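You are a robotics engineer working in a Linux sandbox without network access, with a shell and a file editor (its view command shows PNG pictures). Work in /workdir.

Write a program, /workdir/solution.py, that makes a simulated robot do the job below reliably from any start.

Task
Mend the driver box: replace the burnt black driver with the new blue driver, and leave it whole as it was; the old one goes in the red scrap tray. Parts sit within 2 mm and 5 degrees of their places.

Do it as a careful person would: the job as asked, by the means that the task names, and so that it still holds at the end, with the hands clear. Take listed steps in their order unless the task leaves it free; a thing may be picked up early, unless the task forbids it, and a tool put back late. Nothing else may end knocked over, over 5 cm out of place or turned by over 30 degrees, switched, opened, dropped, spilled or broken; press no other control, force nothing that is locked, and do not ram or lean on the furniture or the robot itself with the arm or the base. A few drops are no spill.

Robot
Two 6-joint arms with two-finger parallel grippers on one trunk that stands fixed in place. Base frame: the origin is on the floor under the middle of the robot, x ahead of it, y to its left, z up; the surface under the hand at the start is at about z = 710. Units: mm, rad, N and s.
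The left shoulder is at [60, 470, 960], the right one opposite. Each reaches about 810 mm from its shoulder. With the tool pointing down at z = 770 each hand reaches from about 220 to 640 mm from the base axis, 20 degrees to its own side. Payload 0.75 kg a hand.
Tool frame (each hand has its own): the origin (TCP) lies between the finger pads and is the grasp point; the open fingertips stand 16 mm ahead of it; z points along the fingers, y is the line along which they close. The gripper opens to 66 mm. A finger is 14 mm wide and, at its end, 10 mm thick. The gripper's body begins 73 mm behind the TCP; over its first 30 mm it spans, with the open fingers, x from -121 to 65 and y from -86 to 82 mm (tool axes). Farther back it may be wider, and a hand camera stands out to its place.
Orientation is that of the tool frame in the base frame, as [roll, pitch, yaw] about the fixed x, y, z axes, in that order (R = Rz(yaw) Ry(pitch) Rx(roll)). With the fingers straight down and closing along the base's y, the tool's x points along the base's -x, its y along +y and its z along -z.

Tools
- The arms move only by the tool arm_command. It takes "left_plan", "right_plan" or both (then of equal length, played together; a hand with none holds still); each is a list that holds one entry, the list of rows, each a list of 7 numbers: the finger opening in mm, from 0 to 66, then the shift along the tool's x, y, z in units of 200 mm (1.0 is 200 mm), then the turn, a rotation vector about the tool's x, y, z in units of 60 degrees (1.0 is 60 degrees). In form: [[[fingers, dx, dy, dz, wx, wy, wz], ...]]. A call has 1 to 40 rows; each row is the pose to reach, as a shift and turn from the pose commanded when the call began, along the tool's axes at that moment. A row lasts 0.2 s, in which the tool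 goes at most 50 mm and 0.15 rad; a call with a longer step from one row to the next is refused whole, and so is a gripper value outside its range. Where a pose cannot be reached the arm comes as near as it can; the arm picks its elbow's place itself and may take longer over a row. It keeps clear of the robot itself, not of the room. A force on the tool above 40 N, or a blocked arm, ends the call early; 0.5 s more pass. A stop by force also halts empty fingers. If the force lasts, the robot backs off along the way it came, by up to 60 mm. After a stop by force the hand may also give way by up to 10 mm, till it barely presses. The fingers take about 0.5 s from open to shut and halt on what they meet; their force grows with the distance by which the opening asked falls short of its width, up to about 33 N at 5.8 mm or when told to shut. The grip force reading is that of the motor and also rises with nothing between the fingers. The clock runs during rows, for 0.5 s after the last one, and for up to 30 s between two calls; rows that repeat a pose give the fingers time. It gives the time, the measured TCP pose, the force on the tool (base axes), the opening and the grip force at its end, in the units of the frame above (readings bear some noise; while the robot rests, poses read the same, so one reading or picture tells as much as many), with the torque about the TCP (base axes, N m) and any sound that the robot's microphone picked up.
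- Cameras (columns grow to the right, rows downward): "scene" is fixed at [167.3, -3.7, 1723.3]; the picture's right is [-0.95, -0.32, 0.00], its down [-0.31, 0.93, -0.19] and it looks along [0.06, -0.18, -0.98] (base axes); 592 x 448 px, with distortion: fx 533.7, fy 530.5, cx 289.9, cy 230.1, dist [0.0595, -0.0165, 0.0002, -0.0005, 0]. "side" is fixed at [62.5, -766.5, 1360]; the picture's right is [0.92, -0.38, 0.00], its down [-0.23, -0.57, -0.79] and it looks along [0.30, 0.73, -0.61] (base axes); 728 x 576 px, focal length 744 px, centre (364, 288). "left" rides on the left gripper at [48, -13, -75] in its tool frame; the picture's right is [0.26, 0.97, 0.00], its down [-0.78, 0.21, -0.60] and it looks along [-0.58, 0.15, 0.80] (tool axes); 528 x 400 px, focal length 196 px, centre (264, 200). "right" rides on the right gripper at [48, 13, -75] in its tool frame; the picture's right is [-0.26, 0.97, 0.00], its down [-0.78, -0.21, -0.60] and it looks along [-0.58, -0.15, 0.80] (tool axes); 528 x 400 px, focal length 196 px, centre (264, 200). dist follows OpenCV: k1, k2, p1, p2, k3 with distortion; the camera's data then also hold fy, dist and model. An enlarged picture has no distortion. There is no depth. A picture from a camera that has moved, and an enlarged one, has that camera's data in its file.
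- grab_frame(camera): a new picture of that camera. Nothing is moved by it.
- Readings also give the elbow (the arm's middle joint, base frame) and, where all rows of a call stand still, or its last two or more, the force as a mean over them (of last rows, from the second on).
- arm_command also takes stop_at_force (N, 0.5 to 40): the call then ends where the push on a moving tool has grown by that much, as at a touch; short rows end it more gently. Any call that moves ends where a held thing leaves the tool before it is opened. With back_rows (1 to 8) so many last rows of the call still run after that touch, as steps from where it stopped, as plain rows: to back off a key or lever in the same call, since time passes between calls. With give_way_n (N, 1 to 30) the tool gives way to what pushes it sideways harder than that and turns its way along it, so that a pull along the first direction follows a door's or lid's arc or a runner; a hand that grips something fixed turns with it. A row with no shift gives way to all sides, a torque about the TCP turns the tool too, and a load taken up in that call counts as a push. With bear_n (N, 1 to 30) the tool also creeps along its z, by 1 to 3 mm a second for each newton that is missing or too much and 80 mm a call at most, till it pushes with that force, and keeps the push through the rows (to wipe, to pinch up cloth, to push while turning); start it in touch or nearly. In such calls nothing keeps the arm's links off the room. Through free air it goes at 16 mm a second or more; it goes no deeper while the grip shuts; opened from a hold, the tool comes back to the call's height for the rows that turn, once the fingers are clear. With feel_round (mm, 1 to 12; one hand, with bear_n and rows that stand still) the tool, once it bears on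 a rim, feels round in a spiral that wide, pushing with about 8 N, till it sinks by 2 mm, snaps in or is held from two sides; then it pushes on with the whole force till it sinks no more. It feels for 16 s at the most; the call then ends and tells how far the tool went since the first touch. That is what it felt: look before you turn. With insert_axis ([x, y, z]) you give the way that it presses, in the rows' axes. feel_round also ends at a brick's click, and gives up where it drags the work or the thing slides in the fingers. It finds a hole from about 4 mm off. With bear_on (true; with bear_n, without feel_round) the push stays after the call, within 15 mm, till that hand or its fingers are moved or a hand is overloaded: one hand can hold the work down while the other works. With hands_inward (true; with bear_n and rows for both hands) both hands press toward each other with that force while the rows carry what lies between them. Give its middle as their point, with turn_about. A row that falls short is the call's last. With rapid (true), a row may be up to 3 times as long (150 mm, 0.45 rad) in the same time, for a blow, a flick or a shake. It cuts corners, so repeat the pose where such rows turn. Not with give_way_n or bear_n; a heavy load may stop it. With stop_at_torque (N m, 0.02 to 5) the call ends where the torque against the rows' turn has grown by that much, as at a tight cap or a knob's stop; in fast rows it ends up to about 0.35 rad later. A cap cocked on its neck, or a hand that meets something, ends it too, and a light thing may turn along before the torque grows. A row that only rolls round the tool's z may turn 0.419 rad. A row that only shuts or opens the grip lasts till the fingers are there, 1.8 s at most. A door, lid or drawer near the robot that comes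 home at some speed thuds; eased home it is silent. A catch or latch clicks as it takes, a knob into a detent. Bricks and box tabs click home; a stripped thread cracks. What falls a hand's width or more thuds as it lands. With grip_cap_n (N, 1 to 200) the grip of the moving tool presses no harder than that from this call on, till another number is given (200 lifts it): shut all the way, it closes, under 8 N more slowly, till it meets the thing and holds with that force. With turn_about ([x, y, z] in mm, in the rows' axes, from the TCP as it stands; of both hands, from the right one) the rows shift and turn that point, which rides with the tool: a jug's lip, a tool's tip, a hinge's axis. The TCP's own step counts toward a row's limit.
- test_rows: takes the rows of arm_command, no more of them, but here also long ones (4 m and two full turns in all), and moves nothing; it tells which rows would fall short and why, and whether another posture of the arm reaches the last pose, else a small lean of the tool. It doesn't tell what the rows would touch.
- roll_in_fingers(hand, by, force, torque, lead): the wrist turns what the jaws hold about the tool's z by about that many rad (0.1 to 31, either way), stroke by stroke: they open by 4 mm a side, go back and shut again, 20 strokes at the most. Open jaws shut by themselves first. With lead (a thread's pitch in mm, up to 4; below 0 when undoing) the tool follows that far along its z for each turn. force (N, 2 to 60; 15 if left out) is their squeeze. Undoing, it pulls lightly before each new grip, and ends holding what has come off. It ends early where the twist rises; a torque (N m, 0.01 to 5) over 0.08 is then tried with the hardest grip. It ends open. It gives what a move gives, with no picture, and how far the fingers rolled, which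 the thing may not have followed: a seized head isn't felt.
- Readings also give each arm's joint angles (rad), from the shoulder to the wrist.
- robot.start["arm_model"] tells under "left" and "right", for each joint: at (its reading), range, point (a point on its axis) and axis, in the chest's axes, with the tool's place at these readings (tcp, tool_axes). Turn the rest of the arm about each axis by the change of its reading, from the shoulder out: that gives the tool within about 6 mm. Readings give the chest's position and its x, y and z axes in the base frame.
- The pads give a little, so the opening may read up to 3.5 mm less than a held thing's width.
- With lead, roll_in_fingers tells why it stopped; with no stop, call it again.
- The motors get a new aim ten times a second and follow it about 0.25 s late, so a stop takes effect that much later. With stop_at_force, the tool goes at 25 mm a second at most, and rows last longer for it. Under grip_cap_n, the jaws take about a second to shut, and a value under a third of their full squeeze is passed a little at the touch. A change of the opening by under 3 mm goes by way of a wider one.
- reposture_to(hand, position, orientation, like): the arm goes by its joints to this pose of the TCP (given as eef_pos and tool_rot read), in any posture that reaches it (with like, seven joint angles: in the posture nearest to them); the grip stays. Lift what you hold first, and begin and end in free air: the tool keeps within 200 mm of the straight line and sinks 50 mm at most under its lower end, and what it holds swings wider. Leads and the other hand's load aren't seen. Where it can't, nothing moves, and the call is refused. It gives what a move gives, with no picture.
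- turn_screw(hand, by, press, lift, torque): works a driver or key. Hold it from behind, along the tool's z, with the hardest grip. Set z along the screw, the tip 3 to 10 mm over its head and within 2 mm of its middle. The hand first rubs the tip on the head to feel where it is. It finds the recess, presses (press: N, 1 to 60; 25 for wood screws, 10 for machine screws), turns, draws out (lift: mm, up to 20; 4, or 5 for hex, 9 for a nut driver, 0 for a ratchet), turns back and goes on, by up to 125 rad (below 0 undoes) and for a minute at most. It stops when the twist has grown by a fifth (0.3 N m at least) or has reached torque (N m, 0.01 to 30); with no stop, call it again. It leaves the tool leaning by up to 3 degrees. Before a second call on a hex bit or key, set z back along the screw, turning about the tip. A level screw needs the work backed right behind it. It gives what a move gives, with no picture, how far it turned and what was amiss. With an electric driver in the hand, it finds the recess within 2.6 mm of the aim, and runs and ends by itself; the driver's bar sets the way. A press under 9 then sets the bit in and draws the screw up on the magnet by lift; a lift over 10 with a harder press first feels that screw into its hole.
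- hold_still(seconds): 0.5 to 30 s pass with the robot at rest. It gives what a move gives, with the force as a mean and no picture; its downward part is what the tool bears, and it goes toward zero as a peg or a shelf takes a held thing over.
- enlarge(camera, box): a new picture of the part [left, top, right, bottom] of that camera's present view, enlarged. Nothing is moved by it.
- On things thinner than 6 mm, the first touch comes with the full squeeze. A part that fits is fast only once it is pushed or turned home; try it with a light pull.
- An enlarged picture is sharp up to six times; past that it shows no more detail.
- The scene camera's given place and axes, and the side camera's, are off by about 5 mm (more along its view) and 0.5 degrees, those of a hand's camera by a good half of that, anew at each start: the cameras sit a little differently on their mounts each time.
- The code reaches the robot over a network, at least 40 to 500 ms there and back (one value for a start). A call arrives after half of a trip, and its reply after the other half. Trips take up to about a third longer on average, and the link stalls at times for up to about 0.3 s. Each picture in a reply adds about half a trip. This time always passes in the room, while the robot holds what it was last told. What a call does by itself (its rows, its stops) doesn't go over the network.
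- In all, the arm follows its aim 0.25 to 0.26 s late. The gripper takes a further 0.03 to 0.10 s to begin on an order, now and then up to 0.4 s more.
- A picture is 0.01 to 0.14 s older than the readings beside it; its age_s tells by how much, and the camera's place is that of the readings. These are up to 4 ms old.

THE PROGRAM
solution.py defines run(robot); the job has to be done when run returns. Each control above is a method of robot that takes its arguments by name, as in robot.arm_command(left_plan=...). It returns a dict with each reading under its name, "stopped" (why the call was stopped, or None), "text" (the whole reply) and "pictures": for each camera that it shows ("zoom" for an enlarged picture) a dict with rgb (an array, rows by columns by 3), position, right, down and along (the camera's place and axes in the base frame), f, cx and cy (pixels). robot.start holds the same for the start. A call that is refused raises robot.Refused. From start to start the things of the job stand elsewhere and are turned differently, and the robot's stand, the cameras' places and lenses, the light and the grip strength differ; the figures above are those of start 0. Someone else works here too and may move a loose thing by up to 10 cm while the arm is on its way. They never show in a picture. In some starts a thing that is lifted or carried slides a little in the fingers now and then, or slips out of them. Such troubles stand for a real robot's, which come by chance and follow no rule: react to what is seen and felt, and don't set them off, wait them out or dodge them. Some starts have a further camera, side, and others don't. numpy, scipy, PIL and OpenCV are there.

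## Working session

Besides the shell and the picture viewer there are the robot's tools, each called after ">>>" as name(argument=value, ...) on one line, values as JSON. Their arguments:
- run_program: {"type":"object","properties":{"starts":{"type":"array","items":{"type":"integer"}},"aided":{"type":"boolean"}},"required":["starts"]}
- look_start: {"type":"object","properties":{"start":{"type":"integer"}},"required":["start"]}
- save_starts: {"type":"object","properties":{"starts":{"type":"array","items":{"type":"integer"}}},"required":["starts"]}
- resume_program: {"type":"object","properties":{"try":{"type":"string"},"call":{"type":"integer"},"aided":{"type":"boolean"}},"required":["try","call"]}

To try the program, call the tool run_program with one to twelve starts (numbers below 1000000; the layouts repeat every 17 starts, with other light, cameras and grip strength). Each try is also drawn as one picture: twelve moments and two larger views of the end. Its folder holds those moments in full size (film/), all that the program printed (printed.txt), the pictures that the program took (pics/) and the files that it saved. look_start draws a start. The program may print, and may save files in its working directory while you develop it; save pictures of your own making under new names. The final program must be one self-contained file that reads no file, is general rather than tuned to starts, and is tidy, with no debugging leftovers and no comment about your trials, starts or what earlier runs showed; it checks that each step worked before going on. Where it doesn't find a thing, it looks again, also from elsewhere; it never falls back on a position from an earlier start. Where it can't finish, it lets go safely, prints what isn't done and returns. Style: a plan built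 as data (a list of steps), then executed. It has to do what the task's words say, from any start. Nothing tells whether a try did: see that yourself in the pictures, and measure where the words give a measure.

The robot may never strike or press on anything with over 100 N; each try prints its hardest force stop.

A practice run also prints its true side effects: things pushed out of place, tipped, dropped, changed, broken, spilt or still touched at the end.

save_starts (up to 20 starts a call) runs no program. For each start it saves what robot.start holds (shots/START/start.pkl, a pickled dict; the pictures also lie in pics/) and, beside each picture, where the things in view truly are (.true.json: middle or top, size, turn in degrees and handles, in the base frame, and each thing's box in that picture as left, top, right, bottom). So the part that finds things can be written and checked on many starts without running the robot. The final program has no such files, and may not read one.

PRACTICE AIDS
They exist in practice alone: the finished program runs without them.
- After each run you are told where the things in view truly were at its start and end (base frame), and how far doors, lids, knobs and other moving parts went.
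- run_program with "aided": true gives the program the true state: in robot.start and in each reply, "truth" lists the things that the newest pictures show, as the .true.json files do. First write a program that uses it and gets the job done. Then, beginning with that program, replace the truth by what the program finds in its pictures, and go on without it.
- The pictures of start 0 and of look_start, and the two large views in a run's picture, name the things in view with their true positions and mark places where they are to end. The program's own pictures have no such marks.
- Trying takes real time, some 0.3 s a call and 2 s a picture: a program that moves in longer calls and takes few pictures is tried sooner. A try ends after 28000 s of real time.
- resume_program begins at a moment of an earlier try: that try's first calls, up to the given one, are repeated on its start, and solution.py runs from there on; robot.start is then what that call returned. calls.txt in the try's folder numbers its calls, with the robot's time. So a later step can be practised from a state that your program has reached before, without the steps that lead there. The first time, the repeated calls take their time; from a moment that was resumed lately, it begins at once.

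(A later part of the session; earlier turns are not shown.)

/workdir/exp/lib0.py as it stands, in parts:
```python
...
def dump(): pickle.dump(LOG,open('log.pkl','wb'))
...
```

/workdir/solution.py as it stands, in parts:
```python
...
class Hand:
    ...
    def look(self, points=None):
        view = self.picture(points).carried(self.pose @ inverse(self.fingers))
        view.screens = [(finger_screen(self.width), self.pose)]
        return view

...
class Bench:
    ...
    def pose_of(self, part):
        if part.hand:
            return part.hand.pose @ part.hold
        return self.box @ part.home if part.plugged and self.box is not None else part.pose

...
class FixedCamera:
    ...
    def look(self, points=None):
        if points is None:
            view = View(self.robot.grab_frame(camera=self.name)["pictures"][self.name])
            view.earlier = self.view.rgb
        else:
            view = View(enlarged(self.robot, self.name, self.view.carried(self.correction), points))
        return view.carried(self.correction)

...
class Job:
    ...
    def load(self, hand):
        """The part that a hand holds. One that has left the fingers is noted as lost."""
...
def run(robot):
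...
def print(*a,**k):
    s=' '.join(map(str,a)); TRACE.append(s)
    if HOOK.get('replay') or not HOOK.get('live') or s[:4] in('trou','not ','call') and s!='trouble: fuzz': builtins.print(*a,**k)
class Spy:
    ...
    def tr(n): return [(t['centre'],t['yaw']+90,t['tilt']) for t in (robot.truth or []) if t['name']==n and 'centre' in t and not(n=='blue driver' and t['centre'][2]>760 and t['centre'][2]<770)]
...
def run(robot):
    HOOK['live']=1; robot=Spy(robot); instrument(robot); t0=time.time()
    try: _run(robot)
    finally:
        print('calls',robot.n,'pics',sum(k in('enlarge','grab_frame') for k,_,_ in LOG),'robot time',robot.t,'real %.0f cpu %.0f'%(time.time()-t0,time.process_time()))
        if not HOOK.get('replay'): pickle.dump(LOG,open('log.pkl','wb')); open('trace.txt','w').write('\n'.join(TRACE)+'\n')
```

>>> run_program(starts=[123,141,146,206,212,216,227,230,232,242,243,278], aided=true)

```text
start 123: the program ran to its end; ended at 1762 s after 400 calls; force stops 0; side effects: none; picture: runs/049_start123/film.png
truly, at the start (base frame, mm): blue driver middle [305.0, 47.0, 768.0], turned -90.0 degrees; blue driver middle [305.0, 9.0, 768.0], turned -90.0 degrees; blue driver middle [348.0, 173.0, 726.0], turned -99.0 degrees; blue driver middle [305.0, -67.0, 768.0], turned -90.0 degrees; white slotted hood middle [305.0, -10.0, 770.0], turned -90.0 degrees; burnt black driver middle [305.0, -29.0, 768.0], turned -90.0 degrees; red scrap tray top [255.0, -210.0, 714.0], turned -90.0 degrees; green spares tray middle [348.0, 173.0, 714.0], turned -99.0 degrees; stepper driver box middle [305.0, -10.0, 736.0], turned -90.0 degrees; red scrap tray middle [255.0, -210.0, 722.0], turned -90.0 degrees; leaflet middle [631.0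, -90.0, 843.0], turned -108.0 degrees
truly, at the end (base frame, mm): blue driver middle [305.0, 47.0, 768.0], turned -90.0 degrees; blue driver middle [305.0, 9.0, 768.0], turned -90.0 degrees; blue driver middle [305.0, -29.0, 767.0], turned -90.0 degrees; blue driver middle [305.0, -67.0, 768.0], turned -90.0 degrees; white slotted hood middle [305.0, -10.0, 770.0], turned -90.0 degrees; burnt black driver middle [257.0, -207.0, 726.0], turned -91.0 degrees; red scrap tray top [255.0, -210.0, 714.0], turned -90.0 degrees; red scrap tray middle [255.0, -210.0, 722.0], turned -90.0 degrees; green spares tray middle [348.0, 173.0, 714.0], turned -99.0 degrees; stepper driver box middle [305.0, -10.0, 736.0], turned -90.0 degrees
trouble: the right arm stopped: stopped in row 16 (right hand): the held thing left the tool; the commanded pose is now the measured one
trouble: the hood slipped out of the fingers
trouble: the hood slipped out of the fingers
trouble: the right arm stopped: stopped in row 1 (right hand): the held thing left the tool; the commanded pose is now the measured one
trouble: the hood is not where it was
trouble: the hood is not where it was
trouble: no hand can carry the hood from where it is
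trouble: the hood is not where it was
trouble: the right arm stopped: stopped in row 7 (right hand): the held thing left the tool; the commanded pose is now the measured one
trouble: the hood slipped out of the fingers
calls 400 pics 215 robot time 1761.8 real 3328 cpu 1140

start 141: the program ran to its end; ended at 301 s after 130 calls; force stops 0; side effects: none; picture: runs/049_start141/film.png
truly, at the start (base frame, mm): blue driver middle [405.0, -3.0, 768.0], turned -90.0 degrees; blue driver middle [405.0, -41.0, 768.0], turned -90.0 degrees; blue driver middle [448.0, 95.0, 722.0], turned 3.0 degrees; blue driver middle [405.0, -117.0, 768.0], turned -90.0 degrees; white slotted hood middle [405.0, -60.0, 770.0], turned -90.0 degrees; burnt black driver middle [405.0, -79.0, 768.0], turned -90.0 degrees; red scrap tray top [355.0, -260.0, 714.0], turned -90.0 degrees; green spares tray middle [355.0, 130.0, 714.0], turned -90.0 degrees; stepper driver box middle [405.0, -60.0, 736.0], turned -90.0 degrees; red scrap tray middle [355.0, -260.0, 722.0], turned -90.0 degrees; leaflet middle [710.0, -148.0, 843.0], turned -86.0 degrees
truly, at the end (base frame, mm): blue driver middle [405.0, -3.0, 768.0], turned -90.0 degrees; blue driver middle [405.0, -41.0, 768.0], turned -90.0 degrees; blue driver middle [405.0, -79.0, 767.0], turned -90.0 degrees; blue driver middle [405.0, -117.0, 768.0], turned -90.0 degrees; white slotted hood middle [405.0, -60.0, 770.0], turned -90.0 degrees; burnt black driver middle [352.0, -259.0, 726.0], turned -90.0 degrees; red scrap tray top [355.0, -260.0, 714.0], turned -90.0 degrees; red scrap tray middle [355.0, -260.0, 722.0], turned -90.0 degrees; green spares tray middle [355.0, 130.0, 714.0],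 turned -90.0 degrees; stepper driver box middle [405.0, -60.0, 736.0], turned -90.0 degrees
calls 130 pics 47 robot time 300.8 real 612 cpu 77

start 146: the program ran to its end; ended at 331 s after 116 calls; force stops 0; side effects: none; picture: runs/049_start146/film.png
truly, at the start (base frame, mm): blue driver middle [405.0, 147.0, 768.0], turned -90.0 degrees; blue driver middle [405.0, 109.0, 768.0], turned -90.0 degrees; blue driver middle [504.0, 247.0, 722.0], turned 32.0 degrees; blue driver middle [405.0, 33.0, 768.0], turned -90.0 degrees; white slotted hood middle [405.0, 90.0, 770.0], turned -90.0 degrees; burnt black driver middle [405.0, 71.0, 768.0], turned -90.0 degrees; red scrap tray top [355.0, -110.0, 714.0], turned -90.0 degrees; green spares tray middle [355.0, 280.0, 714.0], turned -90.0 degrees; red scrap tray middle [355.0, -110.0, 722.0], turned -90.0 degrees; stepper driver box middle [405.0, 90.0, 736.0], turned -90.0 degrees
truly, at the end (base frame, mm): blue driver middle [405.0, 147.0, 768.0], turned -90.0 degrees; blue driver middle [405.0, 109.0, 768.0], turned -90.0 degrees; blue driver middle [405.0, 71.0, 767.0], turned -90.0 degrees; blue driver middle [405.0, 33.0, 768.0], turned -90.0 degrees; white slotted hood middle [405.0, 90.0, 770.0], turned -90.0 degrees; burnt black driver middle [371.0, -108.0, 726.0], turned -157.0 degrees; red scrap tray top [355.0, -110.0, 714.0], turned -90.0 degrees; green spares tray middle [355.0, 280.0, 714.0], turned -90.0 degrees; red scrap tray middle [355.0, -110.0, 722.0], turned -90.0 degrees; stepper driver box middle [405.0, 90.0, 736.0], turned -90.0 degrees
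calls 116 pics 43 robot time 331.0 real 738 cpu 123

start 206: the program ran to its end; ended at 256 s after 109 calls; force stops 0; side effects: none; picture: runs/049_start206/film.png
truly, at the start (base frame, mm): blue driver middle [355.0, 47.0, 768.0], turned -90.0 degrees; blue driver middle [355.0, 9.0, 768.0], turned -90.0 degrees; blue driver middle [481.0, -77.0, 722.0], turned 46.0 degrees; blue driver middle [355.0, -67.0, 768.0], turned -90.0 degrees; white slotted hood middle [355.0, -10.0, 770.0], turned -90.0 degrees; burnt black driver middle [355.0, -29.0, 768.0], turned -90.0 degrees; red scrap tray top [305.0, -210.0, 714.0], turned -90.0 degrees; red scrap tray middle [305.0, -210.0, 722.0], turned -90.0 degrees; green spares tray middle [305.0, 180.0, 714.0], turned -90.0 degrees; stepper driver box middle [355.0, -10.0, 736.0], turned -90.0 degrees; leaflet middle [660.0, -89.0, 843.0], turned -92.0 degrees
truly, at the end (base frame, mm): blue driver middle [355.0, 47.0, 768.0], turned -90.0 degrees; blue driver middle [355.0, 9.0, 768.0], turned -90.0 degrees; blue driver middle [355.0, -29.0, 767.0], turned -90.0 degrees; blue driver middle [355.0, -67.0, 768.0], turned -90.0 degrees; white slotted hood middle [355.0, -10.0, 770.0], turned -90.0 degrees; burnt black driver middle [306.0, -212.0, 726.0], turned -89.0 degrees; red scrap tray top [305.0, -210.0, 714.0], turned -90.0 degrees; red scrap tray middle [305.0, -210.0, 722.0], turned -90.0 degrees; green spares tray middle [305.0, 180.0, 714.0], turned -90.0 degrees; stepper driver box middle [355.0, -10.0, 736.0], turned -90.0 degrees
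calls 109 pics 42 robot time 255.8 real 515 cpu 66

start 212: the program ran to its end; ended at 299 s after 110 calls; force stops 0; side effects: none; picture: runs/049_start212/film.png
truly, at the start (base frame, mm): blue driver middle [455.0, -3.0, 768.0], turned -90.0 degrees; blue driver middle [455.0, -41.0, 768.0], turned -90.0 degrees; blue driver middle [563.0, -56.0, 722.0], turned -75.0 degrees; blue driver middle [455.0, -117.0, 768.0], turned -90.0 degrees; white slotted hood middle [455.0, -60.0, 770.0], turned -90.0 degrees; burnt black driver middle [455.0, -79.0, 768.0], turned -90.0 degrees; red scrap tray top [405.0, -260.0, 714.0], turned -90.0 degrees; green spares tray middle [405.0, 130.0, 714.0], turned -90.0 degrees; stepper driver box middle [455.0, -60.0, 736.0], turned -90.0 degrees; red scrap tray middle [405.0, -260.0, 722.0], turned -90.0 degrees
truly, at the end (base frame, mm): blue driver middle [455.0, -3.0, 768.0], turned -90.0 degrees; blue driver middle [455.0, -41.0, 768.0], turned -90.0 degrees; blue driver middle [455.0, -79.0, 767.0], turned -90.0 degrees; blue driver middle [455.0, -117.0, 768.0], turned -90.0 degrees; white slotted hood middle [455.0, -60.0, 770.0], turned -90.0 degrees; burnt black driver middle [406.0, -259.0, 726.0], turned -121.0 degrees; red scrap tray top [405.0, -260.0, 714.0], turned -90.0 degrees; red scrap tray middle [405.0, -260.0, 722.0], turned -90.0 degrees; green spares tray middle [405.0, 130.0, 714.0], turned -90.0 degrees; stepper driver box middle [455.0, -60.0, 736.0], turned -90.0 degrees
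calls 110 pics 42 robot time 299.2 real 654 cpu 89

start 216: the program ran to its end; ended at 293 s after 111 calls; force stops 0; side effects: none; picture: runs/049_start216/film.png
truly, at the start (base frame, mm): blue driver middle [355.0, 97.0, 768.0], turned -90.0 degrees; blue driver middle [355.0, 59.0, 768.0], turned -90.0 degrees; blue driver middle [455.0, 139.0, 722.0], turned -45.0 degrees; blue driver middle [355.0, -17.0, 768.0], turned -90.0 degrees; white slotted hood middle [355.0, 40.0, 770.0], turned -90.0 degrees; burnt black driver middle [355.0, 21.0, 768.0], turned -90.0 degrees; red scrap tray top [305.0, -160.0, 714.0], turned -90.0 degrees; red scrap tray middle [305.0, -160.0, 722.0], turned -90.0 degrees; stepper driver box middle [355.0, 40.0, 736.0], turned -90.0 degrees; green spares tray middle [305.0, 230.0, 714.0], turned -90.0 degrees; leaflet middle [629.0, -51.0, 843.0], turned -98.0 degrees
truly, at the end (base frame, mm): blue driver middle [355.0, 97.0, 768.0], turned -90.0 degrees; blue driver middle [355.0, 59.0, 768.0], turned -90.0 degrees; blue driver middle [355.0, 21.0, 767.0], turned -90.0 degrees; blue driver middle [355.0, -17.0, 768.0], turned -90.0 degrees; white slotted hood middle [355.0, 40.0, 770.0], turned -90.0 degrees; burnt black driver middle [308.0, -158.0, 726.0], turned -120.0 degrees; red scrap tray top [305.0, -160.0, 714.0], turned -90.0 degrees; green spares tray middle [305.0, 230.0, 714.0], turned -90.0 degrees; red scrap tray middle [305.0, -160.0, 722.0], turned -90.0 degrees; stepper driver box middle [355.0, 40.0, 736.0], turned -90.0 degrees
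calls 111 pics 43 robot time 292.5 real 613 cpu 85

start 227: the program ran to its end; ended at 573 s after 176 calls; force stops 0; side effects: none; picture: runs/049_start227/film.png
truly, at the start (base frame, mm): blue driver middle [455.0, 97.0, 768.0], turned -90.0 degrees; blue driver middle [455.0, 59.0, 768.0], turned -90.0 degrees; blue driver middle [548.0, 242.0, 718.0], turned 2.0 degrees; blue driver middle [455.0, -17.0, 768.0], turned -90.0 degrees; white slotted hood middle [455.0, 40.0, 770.0], turned -90.0 degrees; burnt black driver middle [455.0, 21.0, 768.0], turned -90.0 degrees; red scrap tray top [405.0, -160.0, 714.0], turned -90.0 degrees; red scrap tray middle [405.0, -160.0, 722.0], turned -90.0 degrees; stepper driver box middle [455.0, 40.0, 736.0], turned -90.0 degrees; green spares tray middle [479.0, 246.0, 714.0], turned -70.0 degrees
truly, at the end (base frame, mm): blue driver middle [455.0, 97.0, 768.0], turned -90.0 degrees; blue driver middle [455.0, 59.0, 768.0], turned -90.0 degrees; blue driver middle [455.0, 21.0, 767.0], turned -90.0 degrees; blue driver middle [455.0, -17.0, 768.0], turned -90.0 degrees; white slotted hood middle [455.0, 40.0, 770.0], turned -90.0 degrees; burnt black driver middle [402.0, -160.0, 726.0], turned -121.0 degrees; red scrap tray top [405.0, -160.0, 714.0], turned -90.0 degrees; red scrap tray middle [405.0, -160.0, 722.0], turned -90.0 degrees; green spares tray middle [479.0, 246.0, 714.0], turned -70.0 degrees
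trouble: the left arm stopped: stopped in row 1 (left hand): the held thing left the tool; the commanded pose is now the measured one
trouble: the hood slipped out of the fingers
trouble: the box cannot be made out where it was
calls 176 pics 67 robot time 572.8 real 1142 cpu 231

start 230: the program ran to its end; ended at 535 s after 219 calls; force stops 0; side effects: none; picture: runs/049_start230/film.png
truly, at the start (base frame, mm): blue driver middle [455.0, -3.0, 768.0], turned -90.0 degrees; blue driver middle [455.0, -41.0, 768.0], turned -90.0 degrees; blue driver middle [496.0, 109.0, 726.0], turned -106.0 degrees; blue driver middle [455.0, -117.0, 768.0], turned -90.0 degrees; white slotted hood middle [455.0, -60.0, 770.0], turned -90.0 degrees; burnt black driver middle [455.0, -79.0, 768.0], turned -90.0 degrees; red scrap tray top [405.0, -260.0, 714.0], turned -90.0 degrees; red scrap tray middle [405.0, -260.0, 722.0], turned -90.0 degrees; stepper driver box middle [455.0, -60.0, 736.0], turned -90.0 degrees; green spares tray middle [477.0, 137.0, 714.0], turned -84.0 degrees; leaflet middle [710.0, -7.0, 843.0], turned -72.0 degrees
truly, at the end (base frame, mm): blue driver middle [455.0, -3.0, 768.0], turned -90.0 degrees; blue driver middle [456.0, -41.0, 768.0], turned -90.0 degrees; blue driver middle [456.0, -79.0, 767.0], turned -90.0 degrees; blue driver middle [456.0, -117.0, 768.0], turned -90.0 degrees; white slotted hood middle [456.0, -60.0, 770.0], turned -90.0 degrees; burnt black driver middle [404.0, -260.0, 726.0], turned -91.0 degrees; red scrap tray top [405.0, -260.0, 714.0], turned -90.0 degrees; red scrap tray middle [405.0, -260.0, 722.0], turned -90.0 degrees; green spares tray middle [477.0, 137.0,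 714.0], turned -84.0 degrees; stepper driver box middle [456.0, -60.0, 736.0], turned -90.0 degrees
trouble: the right arm stopped: stopped in row 5 (right hand): the held thing left the tool; the commanded pose is now the measured one
trouble: the hood slipped out of the fingers
trouble: the box cannot be made out where it was
trouble: the right arm stopped: stopped in row 5 (right hand): the held thing left the tool; the commanded pose is now the measured one
trouble: the hood slipped out of the fingers
trouble: the box cannot be made out where it was
calls 219 pics 89 robot time 535.3 real 1103 cpu 187

start 232: the program ran to its end; ended at 301 s after 117 calls; force stops 0; side effects: none; picture: runs/049_start232/film.png
truly, at the start (base frame, mm): blue driver middle [455.0, 47.0, 768.0], turned -90.0 degrees; blue driver middle [455.0, 9.0, 768.0], turned -90.0 degrees; blue driver middle [497.0, -148.0, 722.0], turned 172.0 degrees; blue driver middle [455.0, -67.0, 768.0], turned -90.0 degrees; white slotted hood middle [455.0, -10.0, 770.0], turned -90.0 degrees; burnt black driver middle [455.0, -29.0, 768.0], turned -90.0 degrees; red scrap tray top [405.0, -210.0, 714.0], turned -90.0 degrees; red scrap tray middle [405.0, -210.0, 722.0], turned -90.0 degrees; stepper driver box middle [455.0, -10.0, 736.0], turned -90.0 degrees; green spares tray middle [405.0, 180.0, 714.0], turned -90.0 degrees
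truly, at the end (base frame, mm): blue driver middle [455.0, 47.0, 768.0], turned -90.0 degrees; blue driver middle [455.0, 9.0, 768.0], turned -90.0 degrees; blue driver middle [455.0, -29.0, 767.0], turned -90.0 degrees; blue driver middle [455.0, -67.0, 768.0], turned -90.0 degrees; white slotted hood middle [455.0, -10.0, 770.0], turned -90.0 degrees; burnt black driver middle [408.0, -212.0, 726.0], turned -121.0 degrees; red scrap tray top [405.0, -210.0, 714.0], turned -90.0 degrees; red scrap tray middle [405.0, -210.0, 722.0], turned -90.0 degrees; green spares tray middle [405.0, 180.0, 714.0], turned -90.0 degrees
calls 117 pics 43 robot time 301.0 real 629 cpu 88

start 242: the program ran to its end; ended at 312 s after 116 calls; force stops 0; side effects: none; picture: runs/049_start242/film.png
truly, at the start (base frame, mm): blue driver middle [305.0, 47.0, 768.0], turned -90.0 degrees; blue driver middle [305.0, 9.0, 768.0], turned -90.0 degrees; blue driver middle [348.0, 173.0, 726.0], turned -99.0 degrees; blue driver middle [305.0, -67.0, 768.0], turned -90.0 degrees; white slotted hood middle [305.0, -10.0, 770.0], turned -90.0 degrees; burnt black driver middle [305.0, -29.0, 768.0], turned -90.0 degrees; red scrap tray top [255.0, -210.0, 714.0], turned -90.0 degrees; red scrap tray middle [255.0, -210.0, 722.0], turned -90.0 degrees; stepper driver box middle [305.0, -10.0, 736.0], turned -90.0 degrees; green spares tray middle [348.0, 173.0, 714.0], turned -99.0 degrees; leaflet middle [631.0, -90.0, 843.0], turned -108.0 degrees
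truly, at the end (base frame, mm): blue driver middle [305.0, 47.0, 768.0], turned -90.0 degrees; blue driver middle [305.0, 9.0, 768.0], turned -90.0 degrees; blue driver middle [305.0, -29.0, 767.0], turned -90.0 degrees; blue driver middle [305.0, -67.0, 768.0], turned -90.0 degrees; white slotted hood middle [305.0, -10.0, 770.0], turned -90.0 degrees; burnt black driver middle [255.0, -212.0, 726.0], turned -90.0 degrees; red scrap tray top [255.0, -210.0, 714.0], turned -90.0 degrees; red scrap tray middle [255.0, -210.0, 722.0], turned -90.0 degrees; green spares tray middle [348.0, 173.0, 714.0], turned -99.0 degrees; stepper driver box middle [305.0, -10.0, 736.0], turned -90.0 degrees
calls 116 pics 43 robot time 311.4 real 621 cpu 80

start 243: the program ran to its end; ended at 373 s after 129 calls; force stops 0; side effects: none; picture: runs/049_start243/film.png
truly, at the start (base frame, mm): blue driver middle [405.0, -3.0, 768.0], turned -90.0 degrees; blue driver middle [405.0, -41.0, 768.0], turned -90.0 degrees; blue driver middle [448.0, 95.0, 722.0], turned 3.0 degrees; blue driver middle [405.0, -117.0, 768.0], turned -90.0 degrees; white slotted hood middle [405.0, -60.0, 770.0], turned -90.0 degrees; burnt black driver middle [405.0, -79.0, 768.0], turned -90.0 degrees; red scrap tray top [355.0, -260.0, 714.0], turned -90.0 degrees; stepper driver box middle [405.0, -60.0, 736.0], turned -90.0 degrees; green spares tray middle [355.0, 130.0, 714.0], turned -90.0 degrees; red scrap tray middle [355.0, -260.0, 722.0], turned -90.0 degrees
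truly, at the end (base frame, mm): blue driver middle [405.0, -3.0, 768.0], turned -90.0 degrees; blue driver middle [405.0, -41.0, 768.0], turned -90.0 degrees; blue driver middle [405.0, -79.0, 767.0], turned -90.0 degrees; blue driver middle [405.0, -117.0, 768.0], turned -90.0 degrees; white slotted hood middle [405.0, -60.0, 770.0], turned -90.0 degrees; burnt black driver middle [358.0, -250.0, 726.0], turned -90.0 degrees; red scrap tray top [355.0, -260.0, 714.0], turned -90.0 degrees; red scrap tray middle [355.0, -260.0, 722.0], turned -90.0 degrees; green spares tray middle [355.0, 130.0, 714.0], turned -90.0 degrees; stepper driver box middle [405.0, -60.0, 736.0], turned -90.0 degrees
calls 129 pics 47 robot time 372.7 real 795 cpu 134

start 278: the program ran to its end; ended at 559 s after 192 calls; force stops 0; side effects: none; picture: runs/049_start278/film.png
truly, at the start (base frame, mm): blue driver middle [455.0, 97.0, 768.0], turned -90.0 degrees; blue driver middle [455.0, 59.0, 768.0], turned -90.0 degrees; blue driver middle [548.0, 243.0, 718.0], turned 2.0 degrees; blue driver middle [455.0, -17.0, 768.0], turned -90.0 degrees; white slotted hood middle [455.0, 40.0, 770.0], turned -90.0 degrees; burnt black driver middle [455.0, 21.0, 768.0], turned -90.0 degrees; red scrap tray top [405.0, -160.0, 714.0], turned -90.0 degrees; red scrap tray middle [405.0, -160.0, 722.0], turned -90.0 degrees; stepper driver box middle [455.0, 40.0, 736.0], turned -90.0 degrees; green spares tray middle [479.0, 246.0, 714.0], turned -70.0 degrees; leaflet middle [776.0, -52.0, 843.0], turned -109.0 degrees
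truly, at the end (base frame, mm): blue driver middle [455.0, 97.0, 768.0], turned -90.0 degrees; blue driver middle [455.0, 59.0, 768.0], turned -90.0 degrees; blue driver middle [455.0, 21.0, 767.0], turned -90.0 degrees; blue driver middle [455.0, -17.0, 768.0], turned -90.0 degrees; white slotted hood middle [455.0, 40.0, 770.0], turned -90.0 degrees; burnt black driver middle [399.0, -159.0, 726.0], turned -121.0 degrees; red scrap tray top [405.0, -160.0, 714.0], turned -90.0 degrees; red scrap tray middle [405.0, -160.0, 722.0], turned -90.0 degrees; green spares tray middle [479.0, 246.0, 714.0], turned -70.0 degrees
trouble: the new driver is not where it was
calls 192 pics 74 robot time 558.9 real 1139 cpu 243
```

```bash
cd /workdir; grep "loose\|carry\|drag\|^trou\|^done\|slots" runs/049_start123/trace.txt | sed 's/; the commanded.*//; s/stopped in row.*: the held/held/' | awk '{k=$3" "$4" "$6" "$7" "$8" "$9; if(k!=last) print; last=k}' | cut -c1-150 | head -75
```

```text
   22  59.9 loose new driver scene True (354 168 714 y-10 t0) [([348.0, 173.0, 726.0], -9.0, 0)]
done: find the box, the trays and the new driver
   22  59.9 carry hood right grasp (0 0 34 y-90 t180) firm True to (415 -189 710 y0 t0) True
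   32  85.4 carry hood right grasp (-0 -0 34 y-90 t180) firm True to (415 -189 710 y0 t0) True
   40 102.8 loose hood right True (418 -188 710 y-0 t0) [([415.0, -185.0, 727.0], 0.0, 0)]
done: take the hood off and set it down
   42 109.6 slots ('good', None, 'good', 'good')
done: find the burnt driver
   42 109.6 carry burnt driver right grasp (3 0 31 y180 t170) firm True to (260 -210 714 y0 t0) True
   61 146.2 loose burnt driver right True (261 -213 714 y0 t0) [([257.0, -207.0, 726.0], -1.0, 0)]
done: put the burnt driver in the scrap tray
   61 146.2 carry new driver left grasp (0 0 31 y-0 t175) firm True to (310 -33 755 y-0 t0) True
   65 162.4 loose new driver left True (348 166 714 y-10 t0) [([348.0, 173.0, 726.0], -9.0, 0)]
   67 165.5 loose new driver left True (347 167 714 y-11 t0) [([348.0, 173.0, 726.0], -9.0, 0)]
   72 173.4 carry new driver left grasp (-1 -0 31 y0 t174) firm True to (310 -33 755 y-0 t0) True
done: plug the new driver in
   92 207.0 carry hood right grasp (0 0 34 y-90 t180) firm True to (310 -14 752 y-0 t0) True
   95 220.9 loose hood right True (420 -189 710 y-0 t0) [([415.0, -185.0, 727.0], 0.0, 0)]
   97 224.1 loose hood right True (420 -188 710 y-0 t0) [([415.0, -185.0, 727.0], 0.0, 0)]
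  102 232.2 carry hood right grasp (-0 2 35 y-90 t180) firm True to (310 -14 752 y-0 t0) True
trouble: the right arm stopped: held thing left the tool
trouble: the hood slipped out of the fingers
  115 245.9 loose hood scene False None [([385.0, -10.0, 734.0], -3.0, 90)]
  132 571.8 loose hood left True (404 -15 734 y177 t90) [([385.0, -10.0, 734.0], -3.0, 90)]
  143 633.3 drag right (382 -14 775 y0 t165) [ 20.   -34.64   0.  ]
  145 649.8 loose hood right True (407 -15 734 y177 t90) [([385.0, -10.0, 734.0], -3.0, 90)]
  150 658.8 loose hood right True (429 -42 734 y178 t90) [([407.0, -38.0, 734.0], -2.0, 90)]
  150 658.8 carry hood right grasp (27 -5 18 y60 t90) firm False to (485 73 795 y180 t90) False
  153 674.8 loose hood right True (420 -36 734 y179 t90) [([407.0, -38.0, 734.0], -2.0, 90)]
  155 677.3 loose hood right True (420 -35 734 y179 t90) [([407.0, -38.0, 734.0], -2.0, 90)]
  155 677.3 carry hood right grasp (27 -5 18 y60 t90) firm False to (485 73 795 y180 t90) False
  157 682.4 loose hood right True (421 -37 734 y179 t90) [([407.0, -38.0, 734.0], -2.0, 90)]
  159 684.9 loose hood right True (419 -33 734 y180 t90) [([407.0, -38.0, 734.0], -2.0, 90)]
trouble: the hood slipped out of the fingers
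trouble: the right arm stopped: held thing left the tool
  176 700.4 loose hood scene True (424 -51 723 y-176 t107) [([392.0, -35.0, 734.0], -5.0, 90)]
  186 778.3 drag right (407 -49 759 y90 t180) [ -0. -40.   0.]
  188 786.8 loose hood right True (410 -60 734 y176 t90) [([392.0, -35.0, 734.0], -5.0, 90)]
  188 786.8 carry hood left grasp (27 66 18 y120 t90) firm False to (450 -102 795 y180 t90) False
  191 824.1 loose hood left True (404 -71 734 y174 t90) [([392.0, -35.0, 734.0], -5.0, 90)]
  191 824.1 carry hood right grasp (27 -66 18 y-120 t90) firm False to (485 73 795 y180 t90) False
  194 838.3 loose hood right False (404 -71 734 y174 t90) [([392.0, -35.0, 734.0], -5.0, 90)]
trouble: the hood is not where it was
  208 878.1 loose hood scene False (404 -71 734 y174 t90) [([392.0, -35.0, 734.0], -5.0, 90)]
  218 878.1 loose hood side True (373 -38 746 y11 t85) [([392.0, -35.0, 734.0], -5.0, 90)]
  228 1050.5 drag right (355 -37 788 y0 t180) [ 60.62 -35.     0.  ]
  230 1068.9 loose hood right True (377 -8 730 y-28 t81) [([392.0, -35.0, 734.0], -5.0, 90)]
  230 1068.9 drag left (365 -3 773 y105 t165) [60.62 35.    0.  ]
  233 1112.1 loose hood left False (377 -8 730 y-28 t81) [([392.0, -35.0, 734.0], -5.0, 90)]
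trouble: the hood is not where it was
  247 1153.3 loose hood scene False (377 -8 730 y-28 t81) [([392.0, -35.0, 734.0], -5.0, 90)]
  257 1153.3 loose hood side True (373 -41 776 y176 t90) [([392.0, -35.0, 734.0], -5.0, 90)]
  267 1310.8 carry hood left grasp (25 8 18 y-45 t90) firm False to (450 -67 795 y180 t90) False
  270 1326.9 loose hood left True (346 -47 704 y-6 t1) [([392.0, -35.0, 734.0], -5.0, 90)]
trouble: no hand can carry the hood from where it is
  281 1363.1 loose hood scene True (375 -36 734 y-6 t90) [([392.0, -35.0, 734.0], -5.0, 90)]
  291 1441.8 carry hood left grasp (-27 66 18 y60 t90) firm False to (450 -32 795 y0 t90) False
  294 1459.0 loose hood left True (368 -44 734 y-6 t90) [([392.0, -35.0, 734.0], -5.0, 90)]
  296 1461.4 loose hood left True (367 -45 734 y-6 t90) [([392.0, -35.0, 734.0], -5.0, 90)]
  303 1471.7 carry hood left grasp (-23 64 17 y61 t90) firm False to (450 -67 795 y0 t90) False
  311 1495.4 loose hood left True (443 -81 795 y-2 t90) [([438.0, -87.0, 795.0], 172.0, 91)]
  311 1495.4 carry hood right grasp (-0 8 31 y90 t135) firm False to (415 -224 710 y0 t0) False
  315 1514.0 loose hood right False (443 -81 795 y-2 t90) [([438.0, -86.0, 795.0], -8.0, 90)]
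trouble: the hood is not where it was
  319 1551.4 loose hood scene True (445 -73 795 y-8 t90) [([438.0, -86.0, 795.0], -8.0, 90)]
  329 1578.3 carry hood right grasp (0 8 31 y-90 t135) firm False to (415 -224 710 y0 t0) False
  331 1588.8 loose hood right True (441 -63 795 y-6 t90) [([438.0, -86.0, 795.0], -8.0, 90)]
  333 1594.0 loose hood right True (439 -62 795 y-6 t90) [([438.0, -86.0, 795.0], -8.0, 90)]
  333 1594.0 carry hood right grasp (0 8 31 y-90 t135) firm False to (415 -224 710 y0 t0) False
  335 1599.4 loose hood right True (441 -64 795 y-6 t90) [([438.0, -86.0, 795.0], -8.0, 90)]
  337 1602.9 loose hood right True (440 -62 795 y-6 t90) [([438.0, -86.0, 795.0], -8.0, 90)]
  342 1610.6 carry hood right grasp (-0 6 30 y-90 t134) firm False to (415 -224 710 y0 t0) False
  350 1635.0 loose hood right True (419 -222 710 y0 t0) [([406.0, -224.0, 727.0], 1.0, 0)]
  350 1635.0 carry hood right grasp (0 0 34 y-90 t180) firm True to (310 -14 752 y0 t0) True
  352 1644.1 loose hood right True (414 -226 710 y2 t0) [([406.0, -224.0, 727.0], 1.0, 0)]
```

View /workdir/runs/049_start123/film.png

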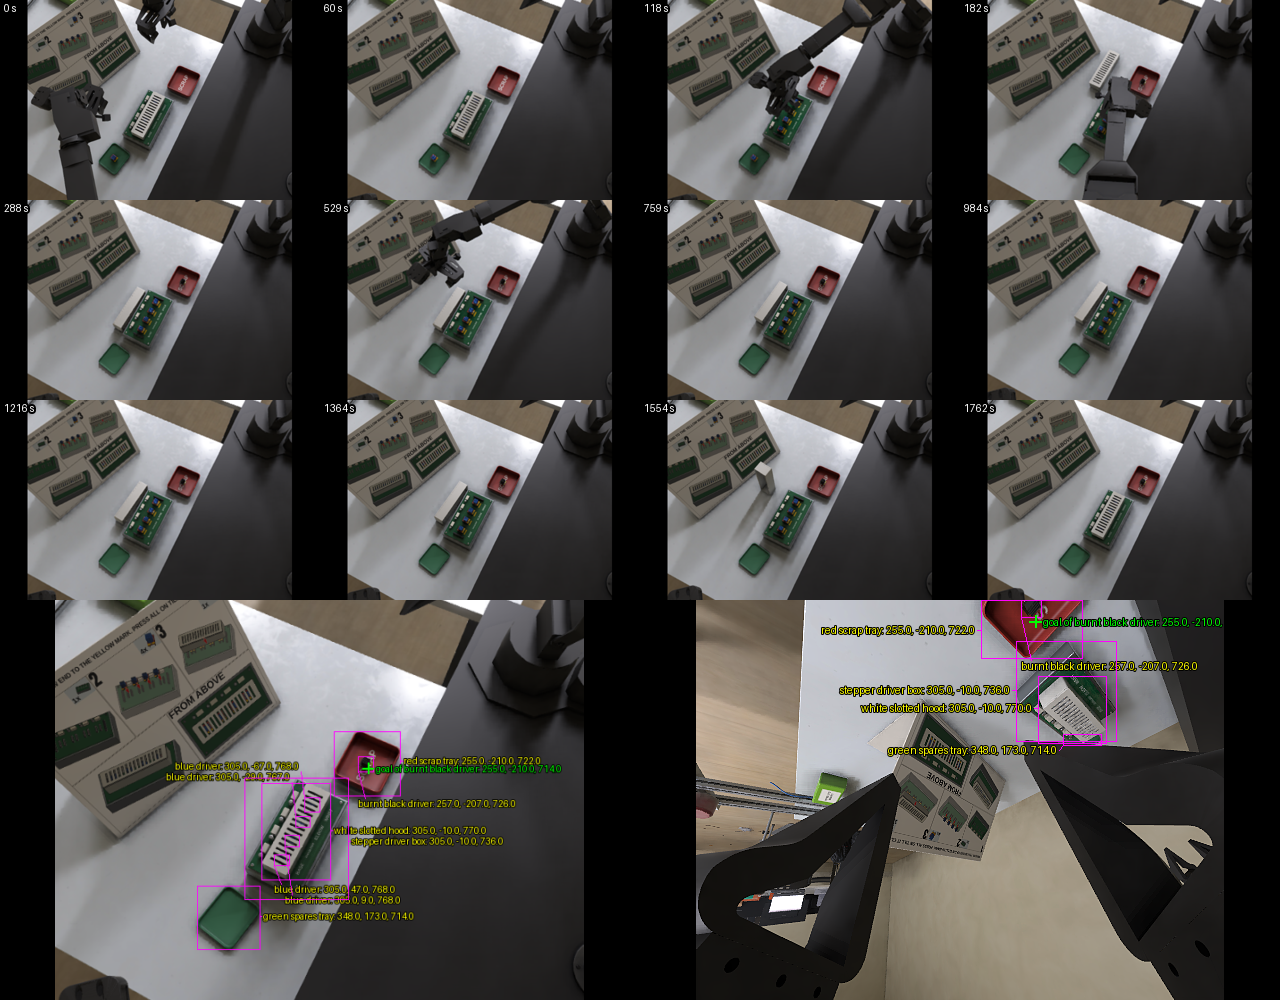

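```bash
cd /workdir; sed -n '75,150p' src/c_models.py | grep -n "HOOD\|OUTLINES" ; grep -l "loose hood.* t\(8\|9\|1[0-9]\)[0-9]*) \[(" runs/*/trace.txt | while read f; do echo -n "$(dirname $f | cut -c6-):$(grep -c 'loose hood' $f)$([ -f $(dirname $f)/log.pkl ] || echo NOLOG) "; done; echo; awk '$1>=106 && $1<=116' runs/049_start123/trace.txt | grep -v "box fit" | cut -c1-250; nproc
```

```text
28:HOOD = Shape(hood_blocks())
30:OUTLINES = {HOOD: Shape(hood_blocks(slots=False)),
46:                      [ring(60, 105, 0), ring(14, 76, HOOD_HEIGHT), [(38, -62, 7), (38, 60, 7)]])
47:HOOD_PATTERN = pattern(BUSY, [ring(21, 83, HOOD_HEIGHT), ring(21, 83, 14)], [ring(48, 108, 14)], 9.0)
72:HOOD_STOPS = [resting(hood_blocks(), 0, degrees) for degrees in (0, 90, -90)]
73:HOOD_ROLLS = [resting(hood_blocks(), 1, degrees) for degrees in range(0, 360, 30)]
74:HOOD_RESTS = HOOD_STOPS + HOOD_ROLLS[3::3]
031_start164:7NOLOG 032_start172:11 035_start174:13NOLOG 038_start171:4 044_start102:11 044_start106:14 044_start109:23 044_start110:13 044_start111:19 044_start115:11 044_start116:16 044_start117:16 049_start123:41 
  106 245.9 pattern BOX_PATTERN [('0.48', '(310 -14 752 y-0 t0)'), ('-1.00', '(286 -38 752 y-66 t0)'), ('-1.00', '(286 -38 752 y-66 t0)')]
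  108 245.9 hood fit 0.19 128 [-6.8 6.4 -2.3 | 0.1 -2.1 -2.8]
  108 245.9 pattern HOOD_PATTERN [('0.50', '(367 43 710 y-12 t0)'), ('0.42', '(357 -27 710 y-180 t0)'), ('0.38', '(512 413 710 y-54 t0)'), ('0.35', '(322 103 710 y-96 t0)')]
  109 245.9 hood_at (372 -17 710 y-0 t0) ['0.18 n143 (360 5 814 y-1 t11)']
  110 245.9 hood_at (367 43 710 y-12 t0) ['0.39 n97 (337 43 746 y178 t125)', '0.33 n104 (340 43 755 y-179 t144)', '0.36 n107 (362 41 749 y175 t145)', '0.36 n104 (363 33 751 y168 t142)', '0.32 n105 (342 38 724 y-4 t56)']
  111 245.9 hood_at (357 -27 710 y-180 t0) ['0.38 n116 (363 -9 755 y-11 t131)', '0.42 n57 (328 -24 758 y2 t174)', '0.49 n122 (360 -12 751 y-7 t142)', '0.47 n101 (333 -8 748 y1 t124)', '0.33 n128 (358 -12 733 y178 t47)']
  112 245.9 hood_at (512 413 710 y-54 t0) ['0.45 n129 (511 412 729 y130 t166)', '0.32 n86 (522 407 745 y141 t121)', '0.30 n99 (510 398 748 y138 t122)', '0.22 n100 (512 415 762 y130 t152)', '0.54 n55 (504 428 735 y-150 t92)']
  113 245.9 hood_at (322 103 710 y-96 t0) ['0.26 n135 (333 108 755 y83 t144)', '0.40 n50 (336 80 741 y77 t111)', '0.21 n64 (303 77 744 y79 t144)', '0.27 n85 (334 105 734 y87 t128)', '0.21 n122 (335 110 743 y93 t166)']
  114 245.9 hood_at (372 -17 710 y-0 t0) ['0.66 n90 (343 -2 746 y178 t150)', '0.47 n112 (361 -4 746 y178 t143)', '0.41 n114 (364 -12 751 y169 t132)', '0.49 n121 (334 2 745 y176 t120)', '0.34 n107 (339 -16 728 y-16 t59)']
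  115 245.9 hood_at (310 -14 752 y-0 t0) ['0.42 n283 (291 6 800 y180 t156)', '0.55 n146 (336 5 775 y180 t174)', '0.40 n240 (305 12 815 y180 t154)', '0.27 n99 (302 7 784 y175 t119)', '0.71 n79 (316 7 782 y69 t89)']
  115 245.9 loose hood scene False None [([385.0, -10.0, 734.0], -3.0, 90)]
  116 245.9 pattern BOX_PATTERN [('0.43', '(304 -8 752 y-0 t0)'), ('-1.00', '(286 -38 752 y-66 t0)'), ('-1.00', '(286 -38 752 y-66 t0)')]
2
```

```bash
cd /workdir && cat > exp/mkhs.py <<'E'
# dataset of hood searches: replays a run with its own program
import sys,pickle,io,contextlib
d=sys.argv[1]
exec(open(d+'/solution.py').read())
class End(BaseException): pass
class Replay:
    class Refused(Exception): pass
    def __init__(s,d): s.L=pickle.load(open(d+'/log.pkl','rb')); s.start=s.L[0][2]; s.i=0; s.truth=s.start.get('truth'); s.tr={}
    def __getattr__(s,k):
        def g(**kw):
            s.i+=1
            if s.i>=len(s.L): raise End('end')
            n,a,o=s.L[s.i]
            if n!=k or a.get('camera')!=kw.get('camera') or set(a)!=set(kw): raise End('diverged at %d'%s.i)
            if isinstance(o,str): raise s.Refused(o)
            for t in o.get('truth') or []:
                if 'centre' in t: s.tr[t['name']]=t
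            return o
        return g
R=Replay(d); HOOK['replay']=True; OUT=[]
def raw(v): return dict(rgb=v.rgb.astype(np.uint8),eye=v.eye,axes=v.axes,focal=v.focal,centre=v.centre,radial=v.radial,earlier=None if v.earlier is None else v.earlier.astype(np.uint8),fingers=v.screens[0][1] if v.screens else None)
_fh=find_hood
def find_hood(b,h,c,near,reach):
    seen=[]; look=c.look; n=R.i
    def l(*a): v=look(*a); seen.append(raw(v)); return v
    c.look=l
    try: o=_fh(b,h,c,near,reach)
    finally: del c.look
    OUT.append(dict(run=d[5:],n=n+1,cam=getattr(c,'side',None) or c.name,hand=isinstance(c,Hand),width=getattr(c,'width',None),views=seen,near=near,reach=reach,last=h.last_pose,pose=h.pose,got=o,
        box=b.box,slots=b.slots,scrap=b.scrap_tray,spares=b.spares_tray,leaflet=b.leaflet,burnt=b.pose_of(b.burnt),spare=b.pose_of(b.spare),truth=dict(R.tr)))
    return o
try:
    with contextlib.redirect_stdout(io.StringIO()): run(R)
except End as e: builtins.print(d,e)
pickle.dump(OUT,open('/workdir/exp/hs_%s.pkl'%d[5:],'wb')); builtins.print(d,len(OUT))
E
(timeout 570 python exp/mkhs.py runs/049_start123 > /tmp/a.txt 2>&1 &) ; ls runs/043*/log.pkl runs/044*/log.pkl | wc -l; nohup sh -c 'for d in runs/044_* runs/043_* runs/049_start230 runs/049_start227 runs/046_start266; do python exp/mkhs.py $d; done' > /tmp/b.txt 2>&1 &
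python - <<'E'
import pickle
L=pickle.load(open('/workdir/runs/049_start123/log.pkl','rb'))
print([t for t in L[111][2]['truth'] if 'hood' in t['name']])
E
sleep 5; df -h /workdir | tail -1
```

```text
14
[{'name': 'white slotted hood', 'centre': [385.0, -10.0, 734.0], 'size': [170.0, 48.0, 35.0], 'yaw': -93.0, 'tilt': 90, 'foot_top_z': [710.0, 758.0]}]
/dev/vda        252G  9.3G   72G  12% /
```

```bash
cd /workdir && ls -la exp/hs_* 2>/dev/null; cat /tmp/a.txt /tmp/b.txt 2>/dev/null | tail -20; ps aux | grep mkhs | head; ls src; wc -l src/*
```

```text
agent     5303  0.0  0.0   7696  3200 ?        S    01:42   0:00 timeout 570 python exp/mkhs.py runs/049_start123
agent     5307  0.0  0.1   5404  4208 ?        S    01:42   0:00 sh -c for d in runs/044_* runs/043_* runs/049_start230 runs/049_start227 runs/046_start266; do python exp/mkhs.py $d; done
agent     5339  0.0  0.0   4320  2680 ?        S    01:42   0:00 grep mkhs
a_geometry.py
b_vision.py
c_models.py
d_kinematics.py
e_hand.py
f_bench.py
g_planner.py
h_looking.py
i_job.py
    92 src/a_geometry.py
   428 src/b_vision.py
   150 src/c_models.py
    61 src/d_kinematics.py
   220 src/e_hand.py
   148 src/f_bench.py
   269 src/g_planner.py
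   317 src/h_looking.py
   452 src/i_job.py
  2137 total
```

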